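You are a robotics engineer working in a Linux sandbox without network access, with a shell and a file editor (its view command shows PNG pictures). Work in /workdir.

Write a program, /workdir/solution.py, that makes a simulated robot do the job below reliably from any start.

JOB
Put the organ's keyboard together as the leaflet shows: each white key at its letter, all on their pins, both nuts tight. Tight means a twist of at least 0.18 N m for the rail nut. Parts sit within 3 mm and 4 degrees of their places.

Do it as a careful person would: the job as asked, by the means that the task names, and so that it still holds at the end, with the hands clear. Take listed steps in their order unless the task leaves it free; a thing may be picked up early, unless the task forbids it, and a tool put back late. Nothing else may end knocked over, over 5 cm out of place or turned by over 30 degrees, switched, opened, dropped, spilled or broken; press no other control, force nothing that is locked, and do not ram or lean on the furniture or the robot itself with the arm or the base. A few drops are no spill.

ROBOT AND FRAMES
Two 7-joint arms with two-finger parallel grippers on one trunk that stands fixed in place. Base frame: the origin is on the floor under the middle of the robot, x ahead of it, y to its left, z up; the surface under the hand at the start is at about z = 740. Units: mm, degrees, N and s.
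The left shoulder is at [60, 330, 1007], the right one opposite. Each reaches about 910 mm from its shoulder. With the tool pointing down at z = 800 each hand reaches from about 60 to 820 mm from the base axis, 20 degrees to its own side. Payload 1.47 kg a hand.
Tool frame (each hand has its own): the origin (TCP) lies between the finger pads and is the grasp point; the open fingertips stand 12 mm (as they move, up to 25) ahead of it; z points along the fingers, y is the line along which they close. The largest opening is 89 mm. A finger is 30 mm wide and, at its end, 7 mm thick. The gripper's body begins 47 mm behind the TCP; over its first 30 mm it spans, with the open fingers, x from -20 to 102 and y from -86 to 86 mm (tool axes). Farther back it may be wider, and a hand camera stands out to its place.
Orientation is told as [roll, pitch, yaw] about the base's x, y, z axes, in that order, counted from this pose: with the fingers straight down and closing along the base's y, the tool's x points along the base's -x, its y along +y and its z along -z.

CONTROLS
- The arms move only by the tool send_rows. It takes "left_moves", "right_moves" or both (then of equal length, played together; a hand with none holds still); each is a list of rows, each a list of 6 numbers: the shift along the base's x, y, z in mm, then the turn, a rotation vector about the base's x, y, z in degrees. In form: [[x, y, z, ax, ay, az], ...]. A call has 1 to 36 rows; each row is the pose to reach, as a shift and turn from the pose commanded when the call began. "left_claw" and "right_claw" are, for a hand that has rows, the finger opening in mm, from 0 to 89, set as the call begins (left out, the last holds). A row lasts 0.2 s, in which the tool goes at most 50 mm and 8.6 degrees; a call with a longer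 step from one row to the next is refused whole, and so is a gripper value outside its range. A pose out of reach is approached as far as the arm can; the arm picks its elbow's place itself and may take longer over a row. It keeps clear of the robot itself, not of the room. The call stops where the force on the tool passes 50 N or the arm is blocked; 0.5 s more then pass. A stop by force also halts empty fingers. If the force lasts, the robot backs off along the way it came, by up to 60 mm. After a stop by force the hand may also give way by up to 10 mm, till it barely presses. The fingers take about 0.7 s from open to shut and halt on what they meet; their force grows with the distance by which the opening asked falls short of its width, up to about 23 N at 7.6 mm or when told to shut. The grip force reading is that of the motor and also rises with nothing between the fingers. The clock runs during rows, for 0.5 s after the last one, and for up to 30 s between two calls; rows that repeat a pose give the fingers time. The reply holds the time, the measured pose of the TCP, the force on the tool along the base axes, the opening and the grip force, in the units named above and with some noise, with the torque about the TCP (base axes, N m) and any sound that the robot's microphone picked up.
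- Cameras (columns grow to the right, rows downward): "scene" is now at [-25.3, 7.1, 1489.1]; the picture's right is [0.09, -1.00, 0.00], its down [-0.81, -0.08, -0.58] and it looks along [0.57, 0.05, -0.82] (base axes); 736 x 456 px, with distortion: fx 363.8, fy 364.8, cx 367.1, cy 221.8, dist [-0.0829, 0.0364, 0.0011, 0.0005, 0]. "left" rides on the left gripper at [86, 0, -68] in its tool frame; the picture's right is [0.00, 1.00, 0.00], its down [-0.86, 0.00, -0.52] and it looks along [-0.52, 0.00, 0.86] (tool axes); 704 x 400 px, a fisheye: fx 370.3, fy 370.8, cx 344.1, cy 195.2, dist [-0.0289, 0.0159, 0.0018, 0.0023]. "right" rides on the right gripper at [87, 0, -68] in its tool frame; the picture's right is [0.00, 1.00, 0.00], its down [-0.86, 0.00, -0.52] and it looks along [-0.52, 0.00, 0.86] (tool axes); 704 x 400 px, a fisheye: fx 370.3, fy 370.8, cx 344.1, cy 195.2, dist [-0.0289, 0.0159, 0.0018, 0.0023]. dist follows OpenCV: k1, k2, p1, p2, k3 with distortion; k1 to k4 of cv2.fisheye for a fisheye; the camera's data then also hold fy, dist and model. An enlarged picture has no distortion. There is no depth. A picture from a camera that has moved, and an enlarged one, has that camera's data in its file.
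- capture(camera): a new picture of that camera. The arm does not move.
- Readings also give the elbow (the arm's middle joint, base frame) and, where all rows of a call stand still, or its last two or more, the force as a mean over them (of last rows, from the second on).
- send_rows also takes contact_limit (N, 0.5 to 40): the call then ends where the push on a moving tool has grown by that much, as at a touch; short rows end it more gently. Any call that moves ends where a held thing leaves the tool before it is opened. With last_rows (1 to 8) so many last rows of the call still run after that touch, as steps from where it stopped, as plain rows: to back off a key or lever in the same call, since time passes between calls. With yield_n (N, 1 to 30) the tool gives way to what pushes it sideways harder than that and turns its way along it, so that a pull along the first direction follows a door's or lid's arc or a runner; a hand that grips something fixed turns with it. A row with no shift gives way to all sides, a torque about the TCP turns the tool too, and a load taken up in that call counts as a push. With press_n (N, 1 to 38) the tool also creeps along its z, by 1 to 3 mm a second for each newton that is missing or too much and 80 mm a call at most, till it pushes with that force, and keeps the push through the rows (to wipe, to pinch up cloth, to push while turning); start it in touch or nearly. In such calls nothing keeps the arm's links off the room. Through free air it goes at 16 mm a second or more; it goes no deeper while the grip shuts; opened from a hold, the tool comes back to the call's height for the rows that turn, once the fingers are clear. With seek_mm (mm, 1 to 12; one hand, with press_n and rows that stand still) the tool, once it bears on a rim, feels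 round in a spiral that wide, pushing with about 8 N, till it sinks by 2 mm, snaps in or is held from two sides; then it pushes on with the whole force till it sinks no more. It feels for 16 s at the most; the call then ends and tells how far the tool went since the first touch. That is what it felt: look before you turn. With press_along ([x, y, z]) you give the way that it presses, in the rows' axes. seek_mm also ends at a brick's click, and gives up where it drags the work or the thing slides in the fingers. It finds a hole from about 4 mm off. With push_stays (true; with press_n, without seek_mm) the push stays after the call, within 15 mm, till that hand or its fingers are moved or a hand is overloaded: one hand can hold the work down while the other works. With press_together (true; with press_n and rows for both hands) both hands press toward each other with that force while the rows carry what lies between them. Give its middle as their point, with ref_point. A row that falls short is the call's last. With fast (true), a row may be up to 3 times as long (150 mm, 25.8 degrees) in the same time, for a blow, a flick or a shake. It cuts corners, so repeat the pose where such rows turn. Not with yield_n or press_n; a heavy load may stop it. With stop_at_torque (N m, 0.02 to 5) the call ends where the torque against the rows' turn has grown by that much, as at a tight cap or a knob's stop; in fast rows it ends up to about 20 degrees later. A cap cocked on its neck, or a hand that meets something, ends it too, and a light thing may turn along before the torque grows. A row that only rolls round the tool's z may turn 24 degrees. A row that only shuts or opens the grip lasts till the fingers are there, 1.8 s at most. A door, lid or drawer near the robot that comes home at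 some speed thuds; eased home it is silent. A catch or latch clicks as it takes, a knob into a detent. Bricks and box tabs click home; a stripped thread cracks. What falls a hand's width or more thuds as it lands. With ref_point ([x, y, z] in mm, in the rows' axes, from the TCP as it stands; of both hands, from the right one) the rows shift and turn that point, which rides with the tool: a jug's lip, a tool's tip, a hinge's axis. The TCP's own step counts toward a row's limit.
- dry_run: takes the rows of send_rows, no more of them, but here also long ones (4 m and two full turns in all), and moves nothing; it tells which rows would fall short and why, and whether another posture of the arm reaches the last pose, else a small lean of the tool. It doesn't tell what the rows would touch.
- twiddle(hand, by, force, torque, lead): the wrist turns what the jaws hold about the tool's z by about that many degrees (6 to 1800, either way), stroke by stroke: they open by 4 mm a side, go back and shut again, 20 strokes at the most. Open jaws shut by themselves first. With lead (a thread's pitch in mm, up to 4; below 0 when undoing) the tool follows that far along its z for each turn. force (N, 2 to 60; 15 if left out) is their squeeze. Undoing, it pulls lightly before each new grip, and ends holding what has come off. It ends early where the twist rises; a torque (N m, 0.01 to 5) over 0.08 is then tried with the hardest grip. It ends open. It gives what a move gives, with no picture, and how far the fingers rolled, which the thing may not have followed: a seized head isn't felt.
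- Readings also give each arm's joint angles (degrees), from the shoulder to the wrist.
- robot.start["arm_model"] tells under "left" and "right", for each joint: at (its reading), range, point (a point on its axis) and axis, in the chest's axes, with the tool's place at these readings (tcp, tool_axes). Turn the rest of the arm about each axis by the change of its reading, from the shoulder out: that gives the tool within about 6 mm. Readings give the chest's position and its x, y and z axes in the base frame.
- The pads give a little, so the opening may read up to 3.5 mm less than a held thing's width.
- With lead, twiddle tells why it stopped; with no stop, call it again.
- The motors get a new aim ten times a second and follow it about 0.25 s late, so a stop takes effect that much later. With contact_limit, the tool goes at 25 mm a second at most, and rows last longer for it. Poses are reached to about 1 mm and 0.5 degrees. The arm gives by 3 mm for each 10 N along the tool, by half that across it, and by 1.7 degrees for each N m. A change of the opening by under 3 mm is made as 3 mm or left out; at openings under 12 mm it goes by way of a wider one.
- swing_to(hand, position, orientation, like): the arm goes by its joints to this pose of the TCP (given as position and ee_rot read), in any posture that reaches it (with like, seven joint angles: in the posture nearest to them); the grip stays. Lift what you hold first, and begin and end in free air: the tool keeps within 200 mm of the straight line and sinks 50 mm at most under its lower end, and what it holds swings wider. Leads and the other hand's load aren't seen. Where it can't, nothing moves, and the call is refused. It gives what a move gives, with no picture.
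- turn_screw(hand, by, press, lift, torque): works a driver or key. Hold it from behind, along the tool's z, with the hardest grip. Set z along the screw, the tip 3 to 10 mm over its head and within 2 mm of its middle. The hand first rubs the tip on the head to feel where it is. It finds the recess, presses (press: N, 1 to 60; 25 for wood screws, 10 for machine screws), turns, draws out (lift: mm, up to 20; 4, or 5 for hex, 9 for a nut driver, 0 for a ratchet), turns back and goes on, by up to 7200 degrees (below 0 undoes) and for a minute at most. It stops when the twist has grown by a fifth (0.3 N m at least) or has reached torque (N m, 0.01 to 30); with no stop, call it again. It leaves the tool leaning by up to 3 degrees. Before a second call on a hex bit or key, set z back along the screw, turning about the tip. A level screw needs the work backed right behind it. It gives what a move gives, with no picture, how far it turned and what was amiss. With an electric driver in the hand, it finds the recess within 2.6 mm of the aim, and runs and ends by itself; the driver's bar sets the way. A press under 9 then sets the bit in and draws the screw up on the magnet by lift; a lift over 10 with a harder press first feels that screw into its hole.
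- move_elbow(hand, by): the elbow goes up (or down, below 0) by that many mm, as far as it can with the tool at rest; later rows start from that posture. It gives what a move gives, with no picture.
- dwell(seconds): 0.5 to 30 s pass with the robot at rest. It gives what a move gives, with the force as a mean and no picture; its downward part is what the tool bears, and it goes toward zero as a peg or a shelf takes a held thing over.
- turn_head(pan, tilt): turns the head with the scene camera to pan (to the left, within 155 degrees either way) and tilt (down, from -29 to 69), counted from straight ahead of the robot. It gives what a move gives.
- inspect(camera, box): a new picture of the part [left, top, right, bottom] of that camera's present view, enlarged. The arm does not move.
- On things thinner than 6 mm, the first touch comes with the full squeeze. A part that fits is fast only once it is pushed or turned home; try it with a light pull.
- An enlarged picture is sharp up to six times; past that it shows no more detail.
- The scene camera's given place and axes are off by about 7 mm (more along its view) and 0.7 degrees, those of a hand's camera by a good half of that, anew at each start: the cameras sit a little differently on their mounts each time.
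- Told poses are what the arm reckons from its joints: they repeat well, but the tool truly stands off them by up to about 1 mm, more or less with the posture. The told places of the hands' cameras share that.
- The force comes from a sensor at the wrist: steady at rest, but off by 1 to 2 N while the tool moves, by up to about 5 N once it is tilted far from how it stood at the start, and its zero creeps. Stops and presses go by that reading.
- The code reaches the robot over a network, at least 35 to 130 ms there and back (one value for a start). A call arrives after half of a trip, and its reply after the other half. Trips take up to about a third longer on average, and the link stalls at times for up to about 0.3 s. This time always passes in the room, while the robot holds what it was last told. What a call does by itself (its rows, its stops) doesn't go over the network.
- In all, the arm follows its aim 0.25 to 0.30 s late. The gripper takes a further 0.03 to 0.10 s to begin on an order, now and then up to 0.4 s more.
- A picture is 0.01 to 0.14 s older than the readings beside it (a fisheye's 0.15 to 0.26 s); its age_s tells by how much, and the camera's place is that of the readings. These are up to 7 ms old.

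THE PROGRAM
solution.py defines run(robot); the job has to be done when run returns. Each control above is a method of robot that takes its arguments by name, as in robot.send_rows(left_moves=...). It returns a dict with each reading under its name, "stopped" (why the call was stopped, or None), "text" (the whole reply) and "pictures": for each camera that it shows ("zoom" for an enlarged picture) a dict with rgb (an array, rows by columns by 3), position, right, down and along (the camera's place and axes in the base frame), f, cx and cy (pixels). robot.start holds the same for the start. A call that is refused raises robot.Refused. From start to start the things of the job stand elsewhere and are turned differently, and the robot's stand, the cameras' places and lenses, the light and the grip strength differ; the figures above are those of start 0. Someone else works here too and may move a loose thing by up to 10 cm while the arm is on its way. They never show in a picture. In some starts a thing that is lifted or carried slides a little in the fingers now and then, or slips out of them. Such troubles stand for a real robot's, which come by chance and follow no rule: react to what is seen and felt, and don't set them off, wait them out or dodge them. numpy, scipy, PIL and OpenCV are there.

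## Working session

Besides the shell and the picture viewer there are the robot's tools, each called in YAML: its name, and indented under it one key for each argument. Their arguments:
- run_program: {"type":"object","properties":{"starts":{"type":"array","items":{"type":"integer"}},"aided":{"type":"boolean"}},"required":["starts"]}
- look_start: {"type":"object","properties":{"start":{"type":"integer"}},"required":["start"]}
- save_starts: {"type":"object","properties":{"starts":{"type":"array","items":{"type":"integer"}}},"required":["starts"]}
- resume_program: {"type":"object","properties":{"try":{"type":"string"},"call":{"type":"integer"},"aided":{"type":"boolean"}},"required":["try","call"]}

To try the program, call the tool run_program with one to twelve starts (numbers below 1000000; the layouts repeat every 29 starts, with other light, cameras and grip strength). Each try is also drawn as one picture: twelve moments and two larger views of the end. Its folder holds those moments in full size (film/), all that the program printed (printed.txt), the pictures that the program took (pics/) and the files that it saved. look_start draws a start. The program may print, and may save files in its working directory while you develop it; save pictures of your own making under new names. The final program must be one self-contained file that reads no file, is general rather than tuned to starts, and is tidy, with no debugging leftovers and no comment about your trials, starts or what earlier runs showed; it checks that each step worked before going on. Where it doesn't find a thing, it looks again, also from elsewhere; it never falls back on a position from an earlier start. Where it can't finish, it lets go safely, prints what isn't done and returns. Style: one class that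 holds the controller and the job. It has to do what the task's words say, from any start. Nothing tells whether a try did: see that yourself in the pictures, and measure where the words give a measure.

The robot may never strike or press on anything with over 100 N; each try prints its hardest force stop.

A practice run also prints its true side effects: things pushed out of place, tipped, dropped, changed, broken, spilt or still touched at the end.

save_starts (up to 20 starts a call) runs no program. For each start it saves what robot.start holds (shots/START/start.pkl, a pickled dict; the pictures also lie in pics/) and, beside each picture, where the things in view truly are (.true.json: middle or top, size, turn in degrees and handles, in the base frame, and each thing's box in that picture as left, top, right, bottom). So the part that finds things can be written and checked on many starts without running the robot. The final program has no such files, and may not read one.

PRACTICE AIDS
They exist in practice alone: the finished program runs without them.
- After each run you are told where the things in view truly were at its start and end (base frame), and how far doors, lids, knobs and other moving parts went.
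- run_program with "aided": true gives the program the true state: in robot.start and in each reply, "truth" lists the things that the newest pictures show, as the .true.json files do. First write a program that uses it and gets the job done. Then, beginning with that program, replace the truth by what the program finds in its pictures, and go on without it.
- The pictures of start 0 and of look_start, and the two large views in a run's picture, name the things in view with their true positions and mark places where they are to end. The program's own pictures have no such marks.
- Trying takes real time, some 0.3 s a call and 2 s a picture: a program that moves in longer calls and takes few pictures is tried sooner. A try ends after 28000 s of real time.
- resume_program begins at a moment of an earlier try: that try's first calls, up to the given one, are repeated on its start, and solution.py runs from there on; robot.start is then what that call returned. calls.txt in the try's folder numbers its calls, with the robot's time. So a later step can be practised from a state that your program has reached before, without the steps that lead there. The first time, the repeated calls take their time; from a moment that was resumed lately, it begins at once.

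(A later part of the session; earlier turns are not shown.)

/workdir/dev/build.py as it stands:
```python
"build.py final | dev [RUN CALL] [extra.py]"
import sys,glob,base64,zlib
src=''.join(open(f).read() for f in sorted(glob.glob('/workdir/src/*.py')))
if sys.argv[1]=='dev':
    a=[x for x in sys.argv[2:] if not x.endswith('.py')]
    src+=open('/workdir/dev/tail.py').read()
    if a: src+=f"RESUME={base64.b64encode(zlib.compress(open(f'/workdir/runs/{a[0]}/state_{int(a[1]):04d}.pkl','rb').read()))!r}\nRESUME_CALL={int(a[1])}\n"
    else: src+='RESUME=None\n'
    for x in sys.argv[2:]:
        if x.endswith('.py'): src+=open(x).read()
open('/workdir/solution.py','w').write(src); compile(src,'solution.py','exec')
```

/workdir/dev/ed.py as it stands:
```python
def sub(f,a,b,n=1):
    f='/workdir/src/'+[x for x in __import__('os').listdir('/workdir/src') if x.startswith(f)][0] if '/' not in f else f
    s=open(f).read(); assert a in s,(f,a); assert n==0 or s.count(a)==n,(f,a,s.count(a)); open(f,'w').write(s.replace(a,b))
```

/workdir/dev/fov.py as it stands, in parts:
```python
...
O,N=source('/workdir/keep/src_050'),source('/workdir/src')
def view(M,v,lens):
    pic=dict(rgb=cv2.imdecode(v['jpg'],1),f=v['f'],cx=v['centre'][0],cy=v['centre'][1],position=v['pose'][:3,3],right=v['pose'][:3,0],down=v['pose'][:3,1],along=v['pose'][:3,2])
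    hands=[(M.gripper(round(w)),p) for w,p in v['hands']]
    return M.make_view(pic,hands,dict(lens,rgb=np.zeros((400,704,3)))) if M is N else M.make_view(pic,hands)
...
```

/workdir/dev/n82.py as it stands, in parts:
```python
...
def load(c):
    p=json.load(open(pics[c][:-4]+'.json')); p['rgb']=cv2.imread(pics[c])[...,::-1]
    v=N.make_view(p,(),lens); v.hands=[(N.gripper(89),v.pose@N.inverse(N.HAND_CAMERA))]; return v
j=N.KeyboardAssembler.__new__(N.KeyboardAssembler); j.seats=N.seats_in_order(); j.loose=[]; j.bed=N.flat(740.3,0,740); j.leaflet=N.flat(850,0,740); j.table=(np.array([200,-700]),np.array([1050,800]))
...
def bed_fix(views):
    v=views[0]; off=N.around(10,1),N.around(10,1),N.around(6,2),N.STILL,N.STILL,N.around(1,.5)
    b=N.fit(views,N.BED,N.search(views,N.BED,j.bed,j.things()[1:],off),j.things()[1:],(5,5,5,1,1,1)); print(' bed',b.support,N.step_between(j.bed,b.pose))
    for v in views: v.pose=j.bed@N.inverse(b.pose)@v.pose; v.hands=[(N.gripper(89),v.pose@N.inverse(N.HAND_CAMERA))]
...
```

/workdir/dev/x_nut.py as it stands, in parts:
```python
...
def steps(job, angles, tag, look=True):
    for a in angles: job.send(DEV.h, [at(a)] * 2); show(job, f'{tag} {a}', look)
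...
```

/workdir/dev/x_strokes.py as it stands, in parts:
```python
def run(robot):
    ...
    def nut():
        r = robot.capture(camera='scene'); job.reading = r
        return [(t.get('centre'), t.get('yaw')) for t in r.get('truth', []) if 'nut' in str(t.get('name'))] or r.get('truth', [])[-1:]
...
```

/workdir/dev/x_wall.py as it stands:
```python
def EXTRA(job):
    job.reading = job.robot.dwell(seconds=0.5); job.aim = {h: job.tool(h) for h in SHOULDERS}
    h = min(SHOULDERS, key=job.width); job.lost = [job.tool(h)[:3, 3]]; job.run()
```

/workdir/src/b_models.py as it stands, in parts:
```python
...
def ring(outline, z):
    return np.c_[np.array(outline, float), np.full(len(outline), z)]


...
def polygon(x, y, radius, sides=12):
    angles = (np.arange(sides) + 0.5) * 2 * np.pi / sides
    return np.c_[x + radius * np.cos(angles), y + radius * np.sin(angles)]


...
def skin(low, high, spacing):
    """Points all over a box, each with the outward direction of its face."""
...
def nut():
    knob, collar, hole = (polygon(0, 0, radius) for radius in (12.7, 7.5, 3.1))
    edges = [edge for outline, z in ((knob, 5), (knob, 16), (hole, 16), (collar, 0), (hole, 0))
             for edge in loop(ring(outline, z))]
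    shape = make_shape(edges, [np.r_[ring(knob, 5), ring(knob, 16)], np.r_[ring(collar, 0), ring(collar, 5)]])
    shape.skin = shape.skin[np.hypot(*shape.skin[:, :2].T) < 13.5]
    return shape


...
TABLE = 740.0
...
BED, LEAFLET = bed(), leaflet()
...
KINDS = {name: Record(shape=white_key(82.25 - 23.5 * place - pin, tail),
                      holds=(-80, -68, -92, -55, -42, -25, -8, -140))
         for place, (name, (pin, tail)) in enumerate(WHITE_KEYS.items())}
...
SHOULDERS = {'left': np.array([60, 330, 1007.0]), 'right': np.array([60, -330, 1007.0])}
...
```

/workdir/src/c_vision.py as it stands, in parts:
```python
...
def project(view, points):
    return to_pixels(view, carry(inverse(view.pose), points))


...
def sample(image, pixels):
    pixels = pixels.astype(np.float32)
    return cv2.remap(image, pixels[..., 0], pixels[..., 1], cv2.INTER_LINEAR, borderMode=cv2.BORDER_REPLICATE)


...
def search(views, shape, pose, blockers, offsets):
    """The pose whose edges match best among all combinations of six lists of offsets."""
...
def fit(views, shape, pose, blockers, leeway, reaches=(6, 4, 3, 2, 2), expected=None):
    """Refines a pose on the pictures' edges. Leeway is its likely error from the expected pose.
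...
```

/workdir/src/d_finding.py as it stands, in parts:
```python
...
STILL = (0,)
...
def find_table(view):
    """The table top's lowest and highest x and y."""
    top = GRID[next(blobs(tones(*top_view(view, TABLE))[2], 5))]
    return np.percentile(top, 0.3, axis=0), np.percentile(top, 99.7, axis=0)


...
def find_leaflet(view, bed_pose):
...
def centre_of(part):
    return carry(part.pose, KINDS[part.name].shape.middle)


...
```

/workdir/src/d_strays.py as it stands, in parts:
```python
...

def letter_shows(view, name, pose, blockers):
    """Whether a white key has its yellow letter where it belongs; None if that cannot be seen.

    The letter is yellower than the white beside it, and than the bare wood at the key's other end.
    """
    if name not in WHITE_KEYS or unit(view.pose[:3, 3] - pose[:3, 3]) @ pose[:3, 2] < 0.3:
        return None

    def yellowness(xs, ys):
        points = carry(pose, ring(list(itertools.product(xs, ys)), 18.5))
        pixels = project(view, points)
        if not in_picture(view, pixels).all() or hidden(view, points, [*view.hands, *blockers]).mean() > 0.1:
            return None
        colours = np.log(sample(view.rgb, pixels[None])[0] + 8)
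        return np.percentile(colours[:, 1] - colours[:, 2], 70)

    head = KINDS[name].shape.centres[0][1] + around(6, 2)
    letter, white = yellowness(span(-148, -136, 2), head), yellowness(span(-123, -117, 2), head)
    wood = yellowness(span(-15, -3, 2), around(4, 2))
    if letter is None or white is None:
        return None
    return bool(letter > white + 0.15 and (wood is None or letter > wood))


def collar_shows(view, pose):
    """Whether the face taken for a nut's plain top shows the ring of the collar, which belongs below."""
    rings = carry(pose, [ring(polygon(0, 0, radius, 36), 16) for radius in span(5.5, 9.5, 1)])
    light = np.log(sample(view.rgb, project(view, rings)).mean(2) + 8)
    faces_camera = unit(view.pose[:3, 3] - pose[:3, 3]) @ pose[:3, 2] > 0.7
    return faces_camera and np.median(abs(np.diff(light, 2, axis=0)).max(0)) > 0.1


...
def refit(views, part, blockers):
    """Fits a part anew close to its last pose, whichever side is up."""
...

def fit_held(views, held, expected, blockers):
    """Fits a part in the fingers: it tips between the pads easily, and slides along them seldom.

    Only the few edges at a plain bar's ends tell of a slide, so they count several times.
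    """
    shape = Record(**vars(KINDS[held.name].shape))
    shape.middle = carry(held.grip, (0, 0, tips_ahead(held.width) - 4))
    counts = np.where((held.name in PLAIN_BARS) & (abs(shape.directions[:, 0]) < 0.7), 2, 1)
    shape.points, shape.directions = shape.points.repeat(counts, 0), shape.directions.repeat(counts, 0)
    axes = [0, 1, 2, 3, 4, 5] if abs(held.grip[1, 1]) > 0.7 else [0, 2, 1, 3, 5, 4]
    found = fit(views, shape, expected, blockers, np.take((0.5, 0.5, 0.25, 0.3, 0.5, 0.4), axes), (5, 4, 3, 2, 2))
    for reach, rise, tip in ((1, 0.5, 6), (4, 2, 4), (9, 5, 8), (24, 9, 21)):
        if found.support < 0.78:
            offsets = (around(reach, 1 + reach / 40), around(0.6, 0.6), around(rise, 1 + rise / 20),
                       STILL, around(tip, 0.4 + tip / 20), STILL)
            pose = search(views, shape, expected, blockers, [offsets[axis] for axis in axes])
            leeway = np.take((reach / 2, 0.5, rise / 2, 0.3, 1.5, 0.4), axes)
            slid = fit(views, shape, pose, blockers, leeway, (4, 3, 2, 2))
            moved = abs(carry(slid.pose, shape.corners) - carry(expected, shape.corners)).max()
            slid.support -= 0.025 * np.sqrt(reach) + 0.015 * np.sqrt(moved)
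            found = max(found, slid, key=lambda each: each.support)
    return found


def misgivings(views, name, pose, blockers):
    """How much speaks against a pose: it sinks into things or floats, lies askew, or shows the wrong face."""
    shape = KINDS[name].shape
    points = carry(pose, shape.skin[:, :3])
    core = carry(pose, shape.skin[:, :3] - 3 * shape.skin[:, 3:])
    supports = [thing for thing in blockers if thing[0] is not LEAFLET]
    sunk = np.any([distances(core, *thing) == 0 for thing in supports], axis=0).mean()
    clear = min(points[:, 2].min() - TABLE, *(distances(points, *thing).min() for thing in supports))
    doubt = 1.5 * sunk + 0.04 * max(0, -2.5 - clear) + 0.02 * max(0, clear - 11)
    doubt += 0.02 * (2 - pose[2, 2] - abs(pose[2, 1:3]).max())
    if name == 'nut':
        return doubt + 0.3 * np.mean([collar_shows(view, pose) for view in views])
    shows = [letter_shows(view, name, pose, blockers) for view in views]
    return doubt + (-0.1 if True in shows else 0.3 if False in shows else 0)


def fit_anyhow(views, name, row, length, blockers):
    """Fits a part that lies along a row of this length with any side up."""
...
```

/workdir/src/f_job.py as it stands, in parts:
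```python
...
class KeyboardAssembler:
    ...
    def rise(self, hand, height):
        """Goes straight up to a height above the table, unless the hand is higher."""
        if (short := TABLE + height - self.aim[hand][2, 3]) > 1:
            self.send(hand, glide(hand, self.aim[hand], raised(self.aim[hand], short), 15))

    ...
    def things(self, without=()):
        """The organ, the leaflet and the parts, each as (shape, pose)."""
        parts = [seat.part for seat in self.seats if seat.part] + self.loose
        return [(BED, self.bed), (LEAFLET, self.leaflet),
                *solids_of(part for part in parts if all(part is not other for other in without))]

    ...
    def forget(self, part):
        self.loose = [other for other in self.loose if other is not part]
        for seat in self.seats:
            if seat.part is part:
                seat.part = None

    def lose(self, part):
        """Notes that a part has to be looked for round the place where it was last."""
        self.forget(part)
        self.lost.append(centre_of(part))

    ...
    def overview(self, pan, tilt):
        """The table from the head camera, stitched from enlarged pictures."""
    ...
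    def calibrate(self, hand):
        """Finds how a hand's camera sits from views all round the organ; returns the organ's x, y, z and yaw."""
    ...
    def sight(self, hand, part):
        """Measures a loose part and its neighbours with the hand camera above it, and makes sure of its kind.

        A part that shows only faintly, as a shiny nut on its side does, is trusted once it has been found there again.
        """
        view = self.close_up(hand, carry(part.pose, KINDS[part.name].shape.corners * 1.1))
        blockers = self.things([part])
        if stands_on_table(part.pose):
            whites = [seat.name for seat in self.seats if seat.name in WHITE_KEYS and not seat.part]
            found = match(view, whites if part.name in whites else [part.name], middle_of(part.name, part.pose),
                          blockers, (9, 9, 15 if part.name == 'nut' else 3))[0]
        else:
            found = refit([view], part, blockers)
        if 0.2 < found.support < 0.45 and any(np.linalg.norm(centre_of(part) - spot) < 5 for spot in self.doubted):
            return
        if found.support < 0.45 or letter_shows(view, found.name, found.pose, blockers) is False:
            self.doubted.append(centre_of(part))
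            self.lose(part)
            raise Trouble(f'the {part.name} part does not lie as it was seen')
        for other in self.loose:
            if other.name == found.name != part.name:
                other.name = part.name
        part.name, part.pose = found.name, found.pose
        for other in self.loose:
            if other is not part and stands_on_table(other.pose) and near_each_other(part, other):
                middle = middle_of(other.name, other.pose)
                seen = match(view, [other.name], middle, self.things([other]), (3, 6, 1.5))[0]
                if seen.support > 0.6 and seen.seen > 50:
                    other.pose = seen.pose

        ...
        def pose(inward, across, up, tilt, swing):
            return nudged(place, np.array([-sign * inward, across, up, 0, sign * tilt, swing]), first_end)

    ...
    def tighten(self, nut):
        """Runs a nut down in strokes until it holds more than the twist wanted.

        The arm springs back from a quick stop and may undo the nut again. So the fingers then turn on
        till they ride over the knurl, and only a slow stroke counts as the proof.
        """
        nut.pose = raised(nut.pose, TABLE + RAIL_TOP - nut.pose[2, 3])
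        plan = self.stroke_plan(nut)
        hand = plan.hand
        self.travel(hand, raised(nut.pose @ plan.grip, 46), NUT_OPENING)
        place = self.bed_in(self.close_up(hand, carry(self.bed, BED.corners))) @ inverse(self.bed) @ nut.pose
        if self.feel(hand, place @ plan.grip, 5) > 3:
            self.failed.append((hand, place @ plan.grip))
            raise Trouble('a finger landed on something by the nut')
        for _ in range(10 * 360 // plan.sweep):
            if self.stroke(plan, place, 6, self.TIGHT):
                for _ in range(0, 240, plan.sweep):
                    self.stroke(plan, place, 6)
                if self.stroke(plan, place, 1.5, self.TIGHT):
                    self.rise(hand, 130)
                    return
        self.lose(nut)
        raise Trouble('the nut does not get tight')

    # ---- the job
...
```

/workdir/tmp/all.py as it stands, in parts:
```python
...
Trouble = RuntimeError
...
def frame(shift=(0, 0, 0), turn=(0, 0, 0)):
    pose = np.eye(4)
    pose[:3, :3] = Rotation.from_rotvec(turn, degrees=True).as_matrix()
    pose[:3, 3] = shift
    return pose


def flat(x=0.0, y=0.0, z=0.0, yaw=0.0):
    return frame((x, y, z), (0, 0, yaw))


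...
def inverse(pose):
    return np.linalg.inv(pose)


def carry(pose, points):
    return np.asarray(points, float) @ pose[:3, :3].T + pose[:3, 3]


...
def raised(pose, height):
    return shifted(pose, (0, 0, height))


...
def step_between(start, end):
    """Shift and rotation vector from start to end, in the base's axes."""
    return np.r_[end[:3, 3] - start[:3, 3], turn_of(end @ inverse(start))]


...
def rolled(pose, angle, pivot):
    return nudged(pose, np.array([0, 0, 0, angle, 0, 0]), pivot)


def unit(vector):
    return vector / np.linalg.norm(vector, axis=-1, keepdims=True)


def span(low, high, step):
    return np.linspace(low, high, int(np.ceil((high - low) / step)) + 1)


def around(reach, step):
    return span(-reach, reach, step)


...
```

```bash
cd /workdir/dev; python3 - <<'E'
from ed import sub
sub('b_','''    shape.skin = shape.skin[np.hypot(*shape.skin[:, :2].T) < 13.5]
''','''    radii = np.hypot(*shape.skin[:, :2].T)
    shape.skin = shape.skin[(radii > 4.5) & (radii < 13.5)]
''')
sub('d_s','''def letter_shows(view, name, pose, blockers):''','''def facing_camera(view, pose):
    """How squarely a thing's top faces the camera, from -1 to 1."""
    return unit(view.pose[:3, 3] - pose[:3, 3]) @ pose[:3, 2]


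def letter_shows(view, name, pose, blockers):''')
sub('d_s','''unit(view.pose[:3, 3] - pose[:3, 3]) @ pose[:3, 2] < 0.3:''','''facing_camera(view, pose) < 0.3:''')
sub('d_s','''def collar_shows(view, pose):
    """Whether the face taken for a nut's plain top shows the ring of the collar, which belongs below."""
    rings = carry(pose, [ring(polygon(0, 0, radius, 36), 16) for radius in span(5.5, 9.5, 1)])
    light = np.log(sample(view.rgb, project(view, rings)).mean(2) + 8)
    faces_camera = unit(view.pose[:3, 3] - pose[:3, 3]) @ pose[:3, 2] > 0.7
    return faces_camera and np.median(abs(np.diff(light, 2, axis=0)).max(0)) > 0.1
''','''def collar_shows(view, pose, contrast):
    """Whether the face taken for a nut's plain top shows the ring of the collar, which belongs below."""
    rings = carry(pose, [ring(polygon(0, 0, radius, 36), 16) for radius in span(5, 10.5, 0.5)])
    light = np.log(sample(view.rgb, project(view, rings)).mean(2) + 8)
    lines = abs(light[:-4] - 2 * light[2:-2] + light[4:]).max(0)
    return facing_camera(view, pose) > 0.7 and np.median(lines) > contrast


def turned_over(nut):
    return Record(name=nut.name, pose=rolled(nut.pose, 180, KINDS[nut.name].shape.middle))


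def wrong_way_round(view, nut):
    """Whether a close view shows the other face of a nut than its pose says."""
    if facing_camera(view, nut.pose) < -0.7:
        return not collar_shows(view, turned_over(nut).pose, 0.2)
    return collar_shows(view, nut.pose, 0.2)
''')
sub('d_s','collar_shows(view, pose) for view','collar_shows(view, pose, 0.1) for view')
sub('f_','''            found = refit([view], part, blockers)
''','''            found = refit([view], part, blockers)
        if part.name == 'nut' and found.support > 0.35 and wrong_way_round(view, found):
            found = refit([view], turned_over(found), blockers)
''')
sub('f_','''        self.lose(nut)
        raise Trouble('the nut does not get tight')
''','''        self.forget(nut)
        self.loose.append(turned_over(nut))
        raise Trouble('the nut does not get tight and may be upside down; it has to come off again')
''')
E
cd /workdir; cat > dev/collar3.py <<'E'
import sys; sys.path.insert(0,'/workdir/dev')
from n82 import *
data=[d for d in pickle.load(open('/workdir/tmp/collar2.pkl','rb')) if d['kind']=='sight']
n=0;bad=0
for d in data:
    v=d['view']; nut=N.Record(name='nut',pose=d['pose'])
    if N.wrong_way_round(v,nut):
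        f=N.refit([v],N.turned_over(nut),[]); print('flip',d['tag'],'support %.2f'%f.support,N.centre_of(nut),'->',N.centre_of(f),f.pose[2,:3])
    elif abs(N.facing_camera(v,nut.pose))>.7 and n<40:
        # believed the other way round: has to be put right
        n+=1; w=N.refit([v],N.turned_over(nut),[]); ok=w.support>.35 and N.wrong_way_round(v,w)
        f=N.refit([v],N.turned_over(w),[]) if ok else w
        if not ok or f.support<.55 or np.linalg.norm(N.centre_of(f)-N.centre_of(nut))>1.5: bad+=1; print('  reverse',d['tag'],'%.2f'%w.support,ok,'%.2f'%f.support,N.centre_of(f)-N.centre_of(nut))
print(len(data),n,bad)
views=[load(c) for c in (818,820,822,824)]; bed_fix(views); things=j.things()
f=N.fit_anyhow(views,'nut',N.frame((724,-112,806)),25,things); print('on the stud',f.support,f.pose[:3,3],f.pose[2,:3])
print('upright doubt',N.misgivings([views[0]],'nut',N.flat(724.4,-111.9,793.3),things))
for cs,xy in (((636,638,640,642),(746,-315)),((668,670,672,674),(459,-123))):
    f=N.fit_anyhow([load(c) for c in cs],'nut',N.frame((*xy,750)),25,things[:1]); print(cs,f.support,N.centre_of(f),f.pose[2,:3])
E
python3 dev/collar3.py; awk 'length>120{print FILENAME": "FNR}' src/*.py
```

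```text
  reverse 031_start44:0627 0.34 False 0.34 [0.1 0.9 2.3]
  reverse 031_start44:0648 0.34 False 0.34 [0.  0.9 2.3]
  reverse 031_start44:0666 0.32 False 0.32 [-0.   0.9  2.4]
  reverse 032_start29:0506 0.28 False 0.28 [ 0.  -0.8  2.3]
  reverse 032_start29:0609 0.29 False 0.29 [-0.9  0.   1.3]
  reverse 032_start32:0504 0.43 False 0.43 [-0.9  0.3  3.1]
  reverse 032_start32:0522 0.35 False 0.35 [0.  1.1 2.8]
  reverse 032_start32:0623 0.35 False 0.35 [-0.2 -0.1  1.9]
  reverse 032_start33:0589 0.24 False 0.24 [-0.6 -0.2  0.8]
  reverse 032_start33:0606 0.35 False 0.35 [-0.1  0.9  3.1]
  reverse 032_start35:0489 0.33 False 0.33 [-0.6 -0.5  2.4]
  reverse 032_start39:0462 0.37 False 0.37 [0.5 0.8 3. ]
  reverse 032_start39:0589 0.34 False 0.34 [0.9 0.  2.7]
  reverse 032_start45:0510 0.44 True 0.86 [ 0.3 -0.  -2.1]
  reverse 032_start45:0528 0.40 False 0.40 [-0.  1.  3.]
  reverse 032_start45:0627 0.27 False 0.27 [-0.5  0.1  0.7]
  reverse 032_start46:0471 0.31 False 0.31 [-0.6  0.   2.2]
  reverse 032_start46:0573 0.34 False 0.34 [-0.1  0.   2.4]
  reverse 032_start46:0592 0.44 False 0.44 [0.1 0.9 3.1]
  reverse 032_start48:0570 0.38 False 0.38 [-1.   0.2  3. ]
  reverse 032_start48:0588 0.41 False 0.41 [0.  0.9 3.1]
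  reverse 032_start48:0691 0.33 False 0.33 [-0.4 -0.8  2.7]
flip 032_start48:0709 support 0.79 [ 774.5 -420.   746. ] -> [ 773.7 -419.8  748. ] [ 0.  0. -1.]
  reverse 032_start48:0827 0.33 False 0.33 [-0.5  0.8  2.7]
  reverse 033_start58:0495 0.33 False 0.33 [-0.  -0.8  2.6]
  reverse 033_start58:0602 0.32 False 0.32 [-0.8  0.1  2.3]
  reverse 033_start59:0454 0.29 False 0.29 [-0.5 -0.2  1. ]
  reverse 033_start59:0472 0.38 True 0.79 [-0.  -0.4 -1.9]
  reverse 033_start59:0597 0.33 False 0.33 [-0.   0.8  2.7]
  reverse 033_start60:0465 0.29 False 0.29 [-0.5 -0.   1.9]
  reverse 033_start60:0483 0.38 True 0.78 [ 0.  -0.4 -2.1]
  reverse 033_start60:0587 0.33 False 0.33 [-0.6  0.   2.2]
  reverse 033_start61:0552 0.40 False 0.40 [-0.9  0.2  3. ]
  reverse 033_start61:0570 0.40 False 0.40 [-0.   0.9  3.1]
flip 055_82:633 support 0.75 [ 748.6 -313.3  746.7] -> [ 748.8 -313.5  748. ] [ 0.  0. -1.]
flip 055_82:645 support 0.73 [ 744.1 -316.3  745.9] -> [ 744.3 -316.6  748. ] [ 0.  0. -1.]
flip 055_82:676 support 0.73 [ 458.2 -123.9  744.9] -> [ 456.5 -123.9  748. ] [ 0.  0. -1.]
201 40 33
 bed 0.6402967967999961 [-1.8 -5.3 -7.4 -0.7  0.   0.5]
on the stud 0.5368244316751709 [ 724.8 -111.9  812.6] [-0.  0. -1.]
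upright doubt 0.41538461538461535
(636, 638, 640, 642) 0.5485339740249552 [ 743.5 -316.2  748. ] [ 0.  0. -1.]
(668, 670, 672, 674) 0.5483935795075471 [ 460.  -124.6  748. ] [ 0.  0. -1.]
```

```bash
cd /workdir/dev; python3 - <<'E'
from ed import sub
sub('d_s','''def turned_over(nut):
    return Record(name=nut.name, pose=rolled(nut.pose, 180, KINDS[nut.name].shape.middle))


def wrong_way_round(view, nut):
    """Whether a close view shows the other face of a nut than its pose says."""
    if facing_camera(view, nut.pose) < -0.7:
        return not collar_shows(view, turned_over(nut).pose, 0.2)
    return collar_shows(view, nut.pose, 0.2)
''','''def turned_over(nut):
    return Record(name=nut.name, pose=rolled(nut.pose, 180, KINDS[nut.name].shape.middle))
''')
sub('d_s','''def fit_held(views, held, expected, blockers):''','''def either_way_up(view, nut, blockers):
    """A fitted nut as it is or turned over, whichever a close view of its face bears out better."""
    if abs(facing_camera(view, nut.pose)) < 0.7:
        return nut
    return max(nut, refit([view], turned_over(nut), blockers),
               key=lambda each: each.support - 0.3 * collar_shows(view, each.pose, 0.2))


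def fit_held(views, held, expected, blockers):''')
sub('f_','''        if part.name == 'nut' and found.support > 0.35 and wrong_way_round(view, found):
            found = refit([view], turned_over(found), blockers)
''','''        if part.name == 'nut':
            found = either_way_up(view, found, blockers)
''')
E
cd /workdir; cat > dev/collar3.py <<'E'
import sys; sys.path.insert(0,'/workdir/dev')
from n82 import *
data=[d for d in pickle.load(open('/workdir/tmp/collar2.pkl','rb')) if d['kind']=='sight']
margins=[];bad=0;n=0
for d in data:
    v=d['view']; v.fisheye=None; nut=N.Record(name='nut',pose=d['pose'])
    if abs(N.facing_camera(v,nut.pose))<.7: continue
    nut.support=N.fit([v],sh,nut.pose,[],(8,8,.5,.4,.2,5)).support
    f=N.either_way_up(v,nut,[]); o=N.refit([v],N.turned_over(nut),[])
    if f is not nut or nut.pose[2,2]<0: print('flip' if f is not nut else 'stays down',d['tag'],'%.2f -> %.2f'%(nut.support,o.support),f.pose[2,:3])
    else: margins.append((nut.support-o.support,d['tag']))
    g=N.either_way_up(v,o,[]); n+=1
    if g.pose[2,2]*f.pose[2,2]<0 or np.linalg.norm((N.centre_of(g)-N.centre_of(f))[:2])>2 or g.support<.45: bad+=1; print('  reverse',d['tag'],'%.2f %.2f'%(o.support,g.support),N.centre_of(g)-N.centre_of(f))
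print(n,bad,[(round(float(m),2),t) for m,t in sorted(margins)[:6]])
E
python3 dev/collar3.py; awk 'length>120{print FILENAME": "FNR}' src/*.py
```

```text
flip 032_start48:0709 0.66 -> 0.79 [ 0.  0. -1.]
stays down 032_start48:0738 0.61 -> 0.77 [-0.  0. -1.]
stays down 049_start20:0631 0.49 -> 0.77 [ 0.  0. -1.]
stays down 053_start117:0650 0.62 -> 0.84 [ 0.  0. -1.]
  reverse 053_start54:0654 0.49 0.49 [1.  0.7 3.6]
flip 055_82:633 0.48 -> 0.75 [ 0.  0. -1.]
flip 055_82:645 0.59 -> 0.73 [ 0.  0. -1.]
flip 055_82:676 0.58 -> 0.73 [ 0.  0. -1.]
184 1 [(0.28, '035_start90:0588'), (0.31, '032_start32:0623'), (0.33, '033_start68:0570'), (0.33, '032_start46:0471'), (0.34, '033_start68:0587'), (0.35, '037_start80:0700')]
```

```bash
cd /workdir/dev; python3 - <<'E'
from ed import sub
sub('d_s','each.support - 0.3 * collar_shows(view, each.pose, 0.2)','each.support - 0.5 * collar_shows(view, each.pose, 0.2)')
E
cd /workdir; python3 dev/collar3.py | tail -3; python3 - <<'E'
import json
L={c:json.load(open(f'/workdir/runs/055_start82/pics/000_{c}.json')) for c in ('scene','left','right')}
open('/workdir/dev/x_82.py','w').write(f'LENSES={L!r}\n'.replace('null','None')+'''
def EXTRA(job):
    job.lenses = {c: dict(p, rgb=np.zeros((456, 736, 3) if c == 'scene' else (400, 704, 3))) for c, p in LENSES.items()}
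    job.bed, job.leaflet, job.table = flat(740.3, 0, TABLE), flat(850, 0, TABLE), (np.array([250., -700]), np.array([1050., 800]))
    job.rise('right', 130)
    def fill():
        for s in job.seats: s.part = Record(name=s.name, pose=raised(job.bed @ s.poses[0], -6.7 * (s.name == 'nut')))
    fill()
    view = job.overview(0, 53); job.table, job.leaflet = find_table(view), find_leaflet(view, job.bed)
    job.bed = flat(*np.mean([job.calibrate(h) for h in SHOULDERS], axis=0)); fill()
    b = job.things()[1:]
    seen = fit([view], BED, search([view], BED, job.bed, b, (around(18, 1.5), around(18, 1.5), around(12, 4), STILL, STILL, around(2, 1))), b, (10, 10, 10, 1, 1, 2)); print('scene', seen.support, step_between(job.bed, seen.pose))
    job.mount['scene'] = inverse(view.pose) @ job.bed @ inverse(seen.pose) @ view.pose; view.pose = view.pose @ job.mount['scene']
    job.table, job.leaflet = find_table(view), find_leaflet(view, job.bed)
    job.steps = job.steps[-3:]; job.get_bearings = lambda: None
    globals()['_light'] = (lambda f: lambda s: {k: v for k, v in f(s).items() if k != 'get_bearings'})(_light)
    job.run()
''')
E
python3 dev/build.py dev dev/x_82.py
```

```text
flip 055_82:645 0.59 -> 0.73 [ 0.  0. -1.]
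flip 055_82:676 0.58 -> 0.73 [ 0.  0. -1.]
184 1 [(0.28, '035_start90:0588'), (0.31, '032_start32:0623'), (0.33, '033_start68:0570'), (0.33, '032_start46:0471'), (0.34, '033_start68:0587'), (0.35, '037_start80:0700')]
```

resume_program:
  try: "055_start82"
  call: 695
  aided: true

```text
start 82: the program ran to its end; ended at 2335 s after 370 calls; force stops 0; side effects: none; picture: runs/057_start82/film.png
truly, at the start (base frame, mm): white organ key middle [600.0, -290.0, 749.0], turned -87.0 degrees; black organ key middle [393.0, 334.0, 754.0], turned -120.0 degrees; white organ key middle [689.0, 372.0, 749.0], turned -101.0 degrees; black organ key middle [621.0, 230.0, 754.0], turned -88.0 degrees; white organ key middle [599.0, 189.0, 749.0], turned -94.0 degrees; white organ key middle [564.0, -501.0, 749.0], turned 136.0 degrees; black organ key middle [569.0, -247.0, 754.0], turned -87.0 degrees; white organ key middle [552.0, 525.0, 749.0], turned 143.0 degrees; black organ key middle [596.0, -329.0, 754.0], turned -89.0 degrees; white organ key middle [536.0, -366.0, 749.0], turned -90.0 degrees; black organ key middle [769.0, -245.0, 754.0], turned -158.0 degrees; white organ key middle [562.0, 282.0, 749.0], turned -95.0 degrees; wide organ key middle [638.0, -197.0, 749.0], turned -88.0 degrees; front strip middle [394.0, 53.0, 751.0], turned 140.0 degrees; hold-down rail middle [838.0, 354.0, 746.0], turned 74.0 degrees; rail nut middle [787.0, -372.0, 748.0], turned 132.0 degrees
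truly, at the end (base frame, mm): white organ key middle [665.0, 82.0, 771.0], turned -90.0 degrees; black organ key middle [690.0, 73.0, 776.0], turned -90.0 degrees; white organ key middle [666.0, 58.0, 771.0], turned -90.0 degrees; black organ key middle [691.0, 45.0, 776.0], turned -90.0 degrees; white organ key middle [666.0, 35.0, 771.0], turned -90.0 degrees; white organ key middle [665.0, 12.0, 771.0], turned -90.0 degrees; black organ key middle [691.0, -24.0, 776.0], turned -90.0 degrees; white organ key middle [666.0, -12.0, 771.0], turned -90.0 degrees; black organ key middle [691.0, 3.0, 776.0], turned -90.0 degrees; white organ key middle [666.0, -36.0, 771.0], turned -90.0 degrees; black organ key middle [691.0, -50.0, 776.0], turned -90.0 degrees; white organ key middle [666.0, -59.0, 771.0], turned -90.0 degrees; wide organ key middle [666.0, -82.0, 771.0], turned -90.0 degrees; front strip middle [571.0, 0.0, 763.0], turned 90.0 degrees; hold-down rail middle [724.0, 1.0, 788.0], turned 90.0 degrees; rail nut middle [724.0, -112.0, 802.0], turned -114.0 degrees
```

```bash
cd /workdir; grep -v "swing_to\|move_elbow\|fit .* ?:\|fit .* bed\|bed_in" runs/057_start82/log.txt | cut -c1-170 | head -90
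```

```text
[21 t=1491 real=30] calibrate: left bed [740.4  -0.5 740.   -0.1] mount [0.3 0.3 1.2] [-0.2 -0.1  0.2]
[33 t=1516 real=52] calibrate: right bed [740.    0.1 740.    0.5] mount [-4.5 -1.4 -7. ] [-0.1 -0.  -0. ]
scene 0.7163068047576283 [-3.  -1.4 -0.9  0.1 -0.  -0.4]
--- right nut (call 33)
right nut: the nut does not get tight and may be upside down; it has to come off again
--- right nut (call 157)
   fit 0163 nut:0.66 nut:0.69 nut:0.84 nut:0.86
[168 t=1864 real=443] measure_held: [ 1.8  0.  -1.4  0.   1.3 -0. ]
[168 t=1864 real=443] pick_up: nut left side 2 hold 0 pitch 55 open 34 twist -63 direct False dw -0.0 [57, 54, -29, 76, -50, 19, 90]
[171 t=1871 real=454] measure_held: [-0.4  0.1  2.6  0.1 -2.3 -0. ]
[173 t=1878 real=461] feel: left 0.8 F [-0.8, 0.1, -0.7] stop False
[175 t=1880 real=463] put_down: PUT [460.2 119.6 753.6]
--- right nut (call 175)
[184 t=1890 real=510] scan: SCAN [460. 120.] found nut[463, 120, 755]up[ 1. -0.  0.]0.59 missing []
   fit 0186 nut:0.61 nut:0.62
[191 t=1932 real=539] measure_held: [-0.1  0.1 -0.2 -0.2  0.3  0.1]
[191 t=1932 real=539] pick_up: nut left side 1 hold 0 pitch 55 open 34 twist 115 direct False dw -0.0 [45, 42, -49, 111, 69, 96, -157]
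[194 t=1939 real=550] measure_held: [-2.6  0.   2.4  0.1 -5.6 -0. ]
[196 t=1946 real=557] feel: left 0.9 F [-0.2, 0.1, 0.1] stop False
[198 t=1948 real=559] put_down: PUT [459.9 119.4 748.6]
--- right nut (call 198)
[208 t=1958 real=581] scan: SCAN [460. 119.] found nut[461, 120, 748]0.86 missing []
   fit 0213 nut:0.57 nut:0.23 nut:0.23
[218 t=1988 real=604] measure_held: [ 0.5 -0.1 -0.   0.  -0.7 -0. ]
[218 t=1988 real=604] pick_up: nut right side 0 hold 0 pitch 0 open 34 twist -131 direct True dw -0.0 [41, 35, 9, 94, -6, 51, -128]
[222 t=1997 real=617] measure_held: [-0.  -0.  -0.1 -0.  -0.5 -0. ]
[224 t=2000 real=620] settle: [ 0.1 -0.4  0.4 -0.  -0.3  0.4]
[226 t=2003 real=624] feel: left 1.2 F [0.3, -0.6, 0.4] stop False
[227 t=2003 real=625] measure_held: [ 0.4  0.  -0.1 -0.1 -0.5 -0. ]
[229 t=2006 real=627] let_go: [-0.8 -1.3  1.3 -0.9 -1.4  1.3]
[309 t=2212 real=850] stroke: shut 0.03 limit 0.17 end -0.14 RESIST 2 of 120
[321 t=2238 real=881] stroke: shut -0.02 limit 0.22 end -0.11 RESIST p9 of 120
--- left nut (call 322)
[332 t=2258 real=900] stroke: shut 0.05 limit 0.17 end -0.13 RESIST 6 of 120
[344 t=2285 real=935] stroke: shut 0.02 limit 0.20 end 0.0 RESIST p14 of 120
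--- right nut (call 345)
[355 t=2303 real=952] stroke: shut -0.01 limit 0.22 end -0.03 RESIST 9 of 120
[367 t=2330 real=984] stroke: shut -0.01 limit 0.22 end -0.08 RESIST p10 of 120
END 370 real=988
```

```bash
cd /workdir; python3 dev/build.py final; awk 'length>120{print FILENAME": "FNR}' solution.py; grep -n "open(\|pickle\|truth\|DEV" solution.py; python3 -c "import solution; print('ok')"; rm -rf __pycache__; mkdir -p keep/src_058; cp src/*.py keep/src_058/; cp solution.py keep/solution_058.py; md5sum solution.py; ls runs | sed 's/.*start//' | sort -n | uniq | tr '\n' ' '
```

```text
ok
aa74ea235631b3407b169b797c75506a  solution.py
0 1 2 3 4 5 6 7 8 9 10 13 16 17 18 20 21 22 23 24 25 26 27 28 29 30 31 32 33 34 35 36 37 38 39 40 41 42 43 44 45 46 47 48 49 50 51 52 53 54 55 56 57 58 59 60 61 62 63 64 65 66 67 68 69 70 71 72 73 74 75 76 77 78 79 80 81 82 83 84 85 86 87 90 91 104 107 109 116 117 118 138 1008 1037 1066 1095 1124 1153 
```

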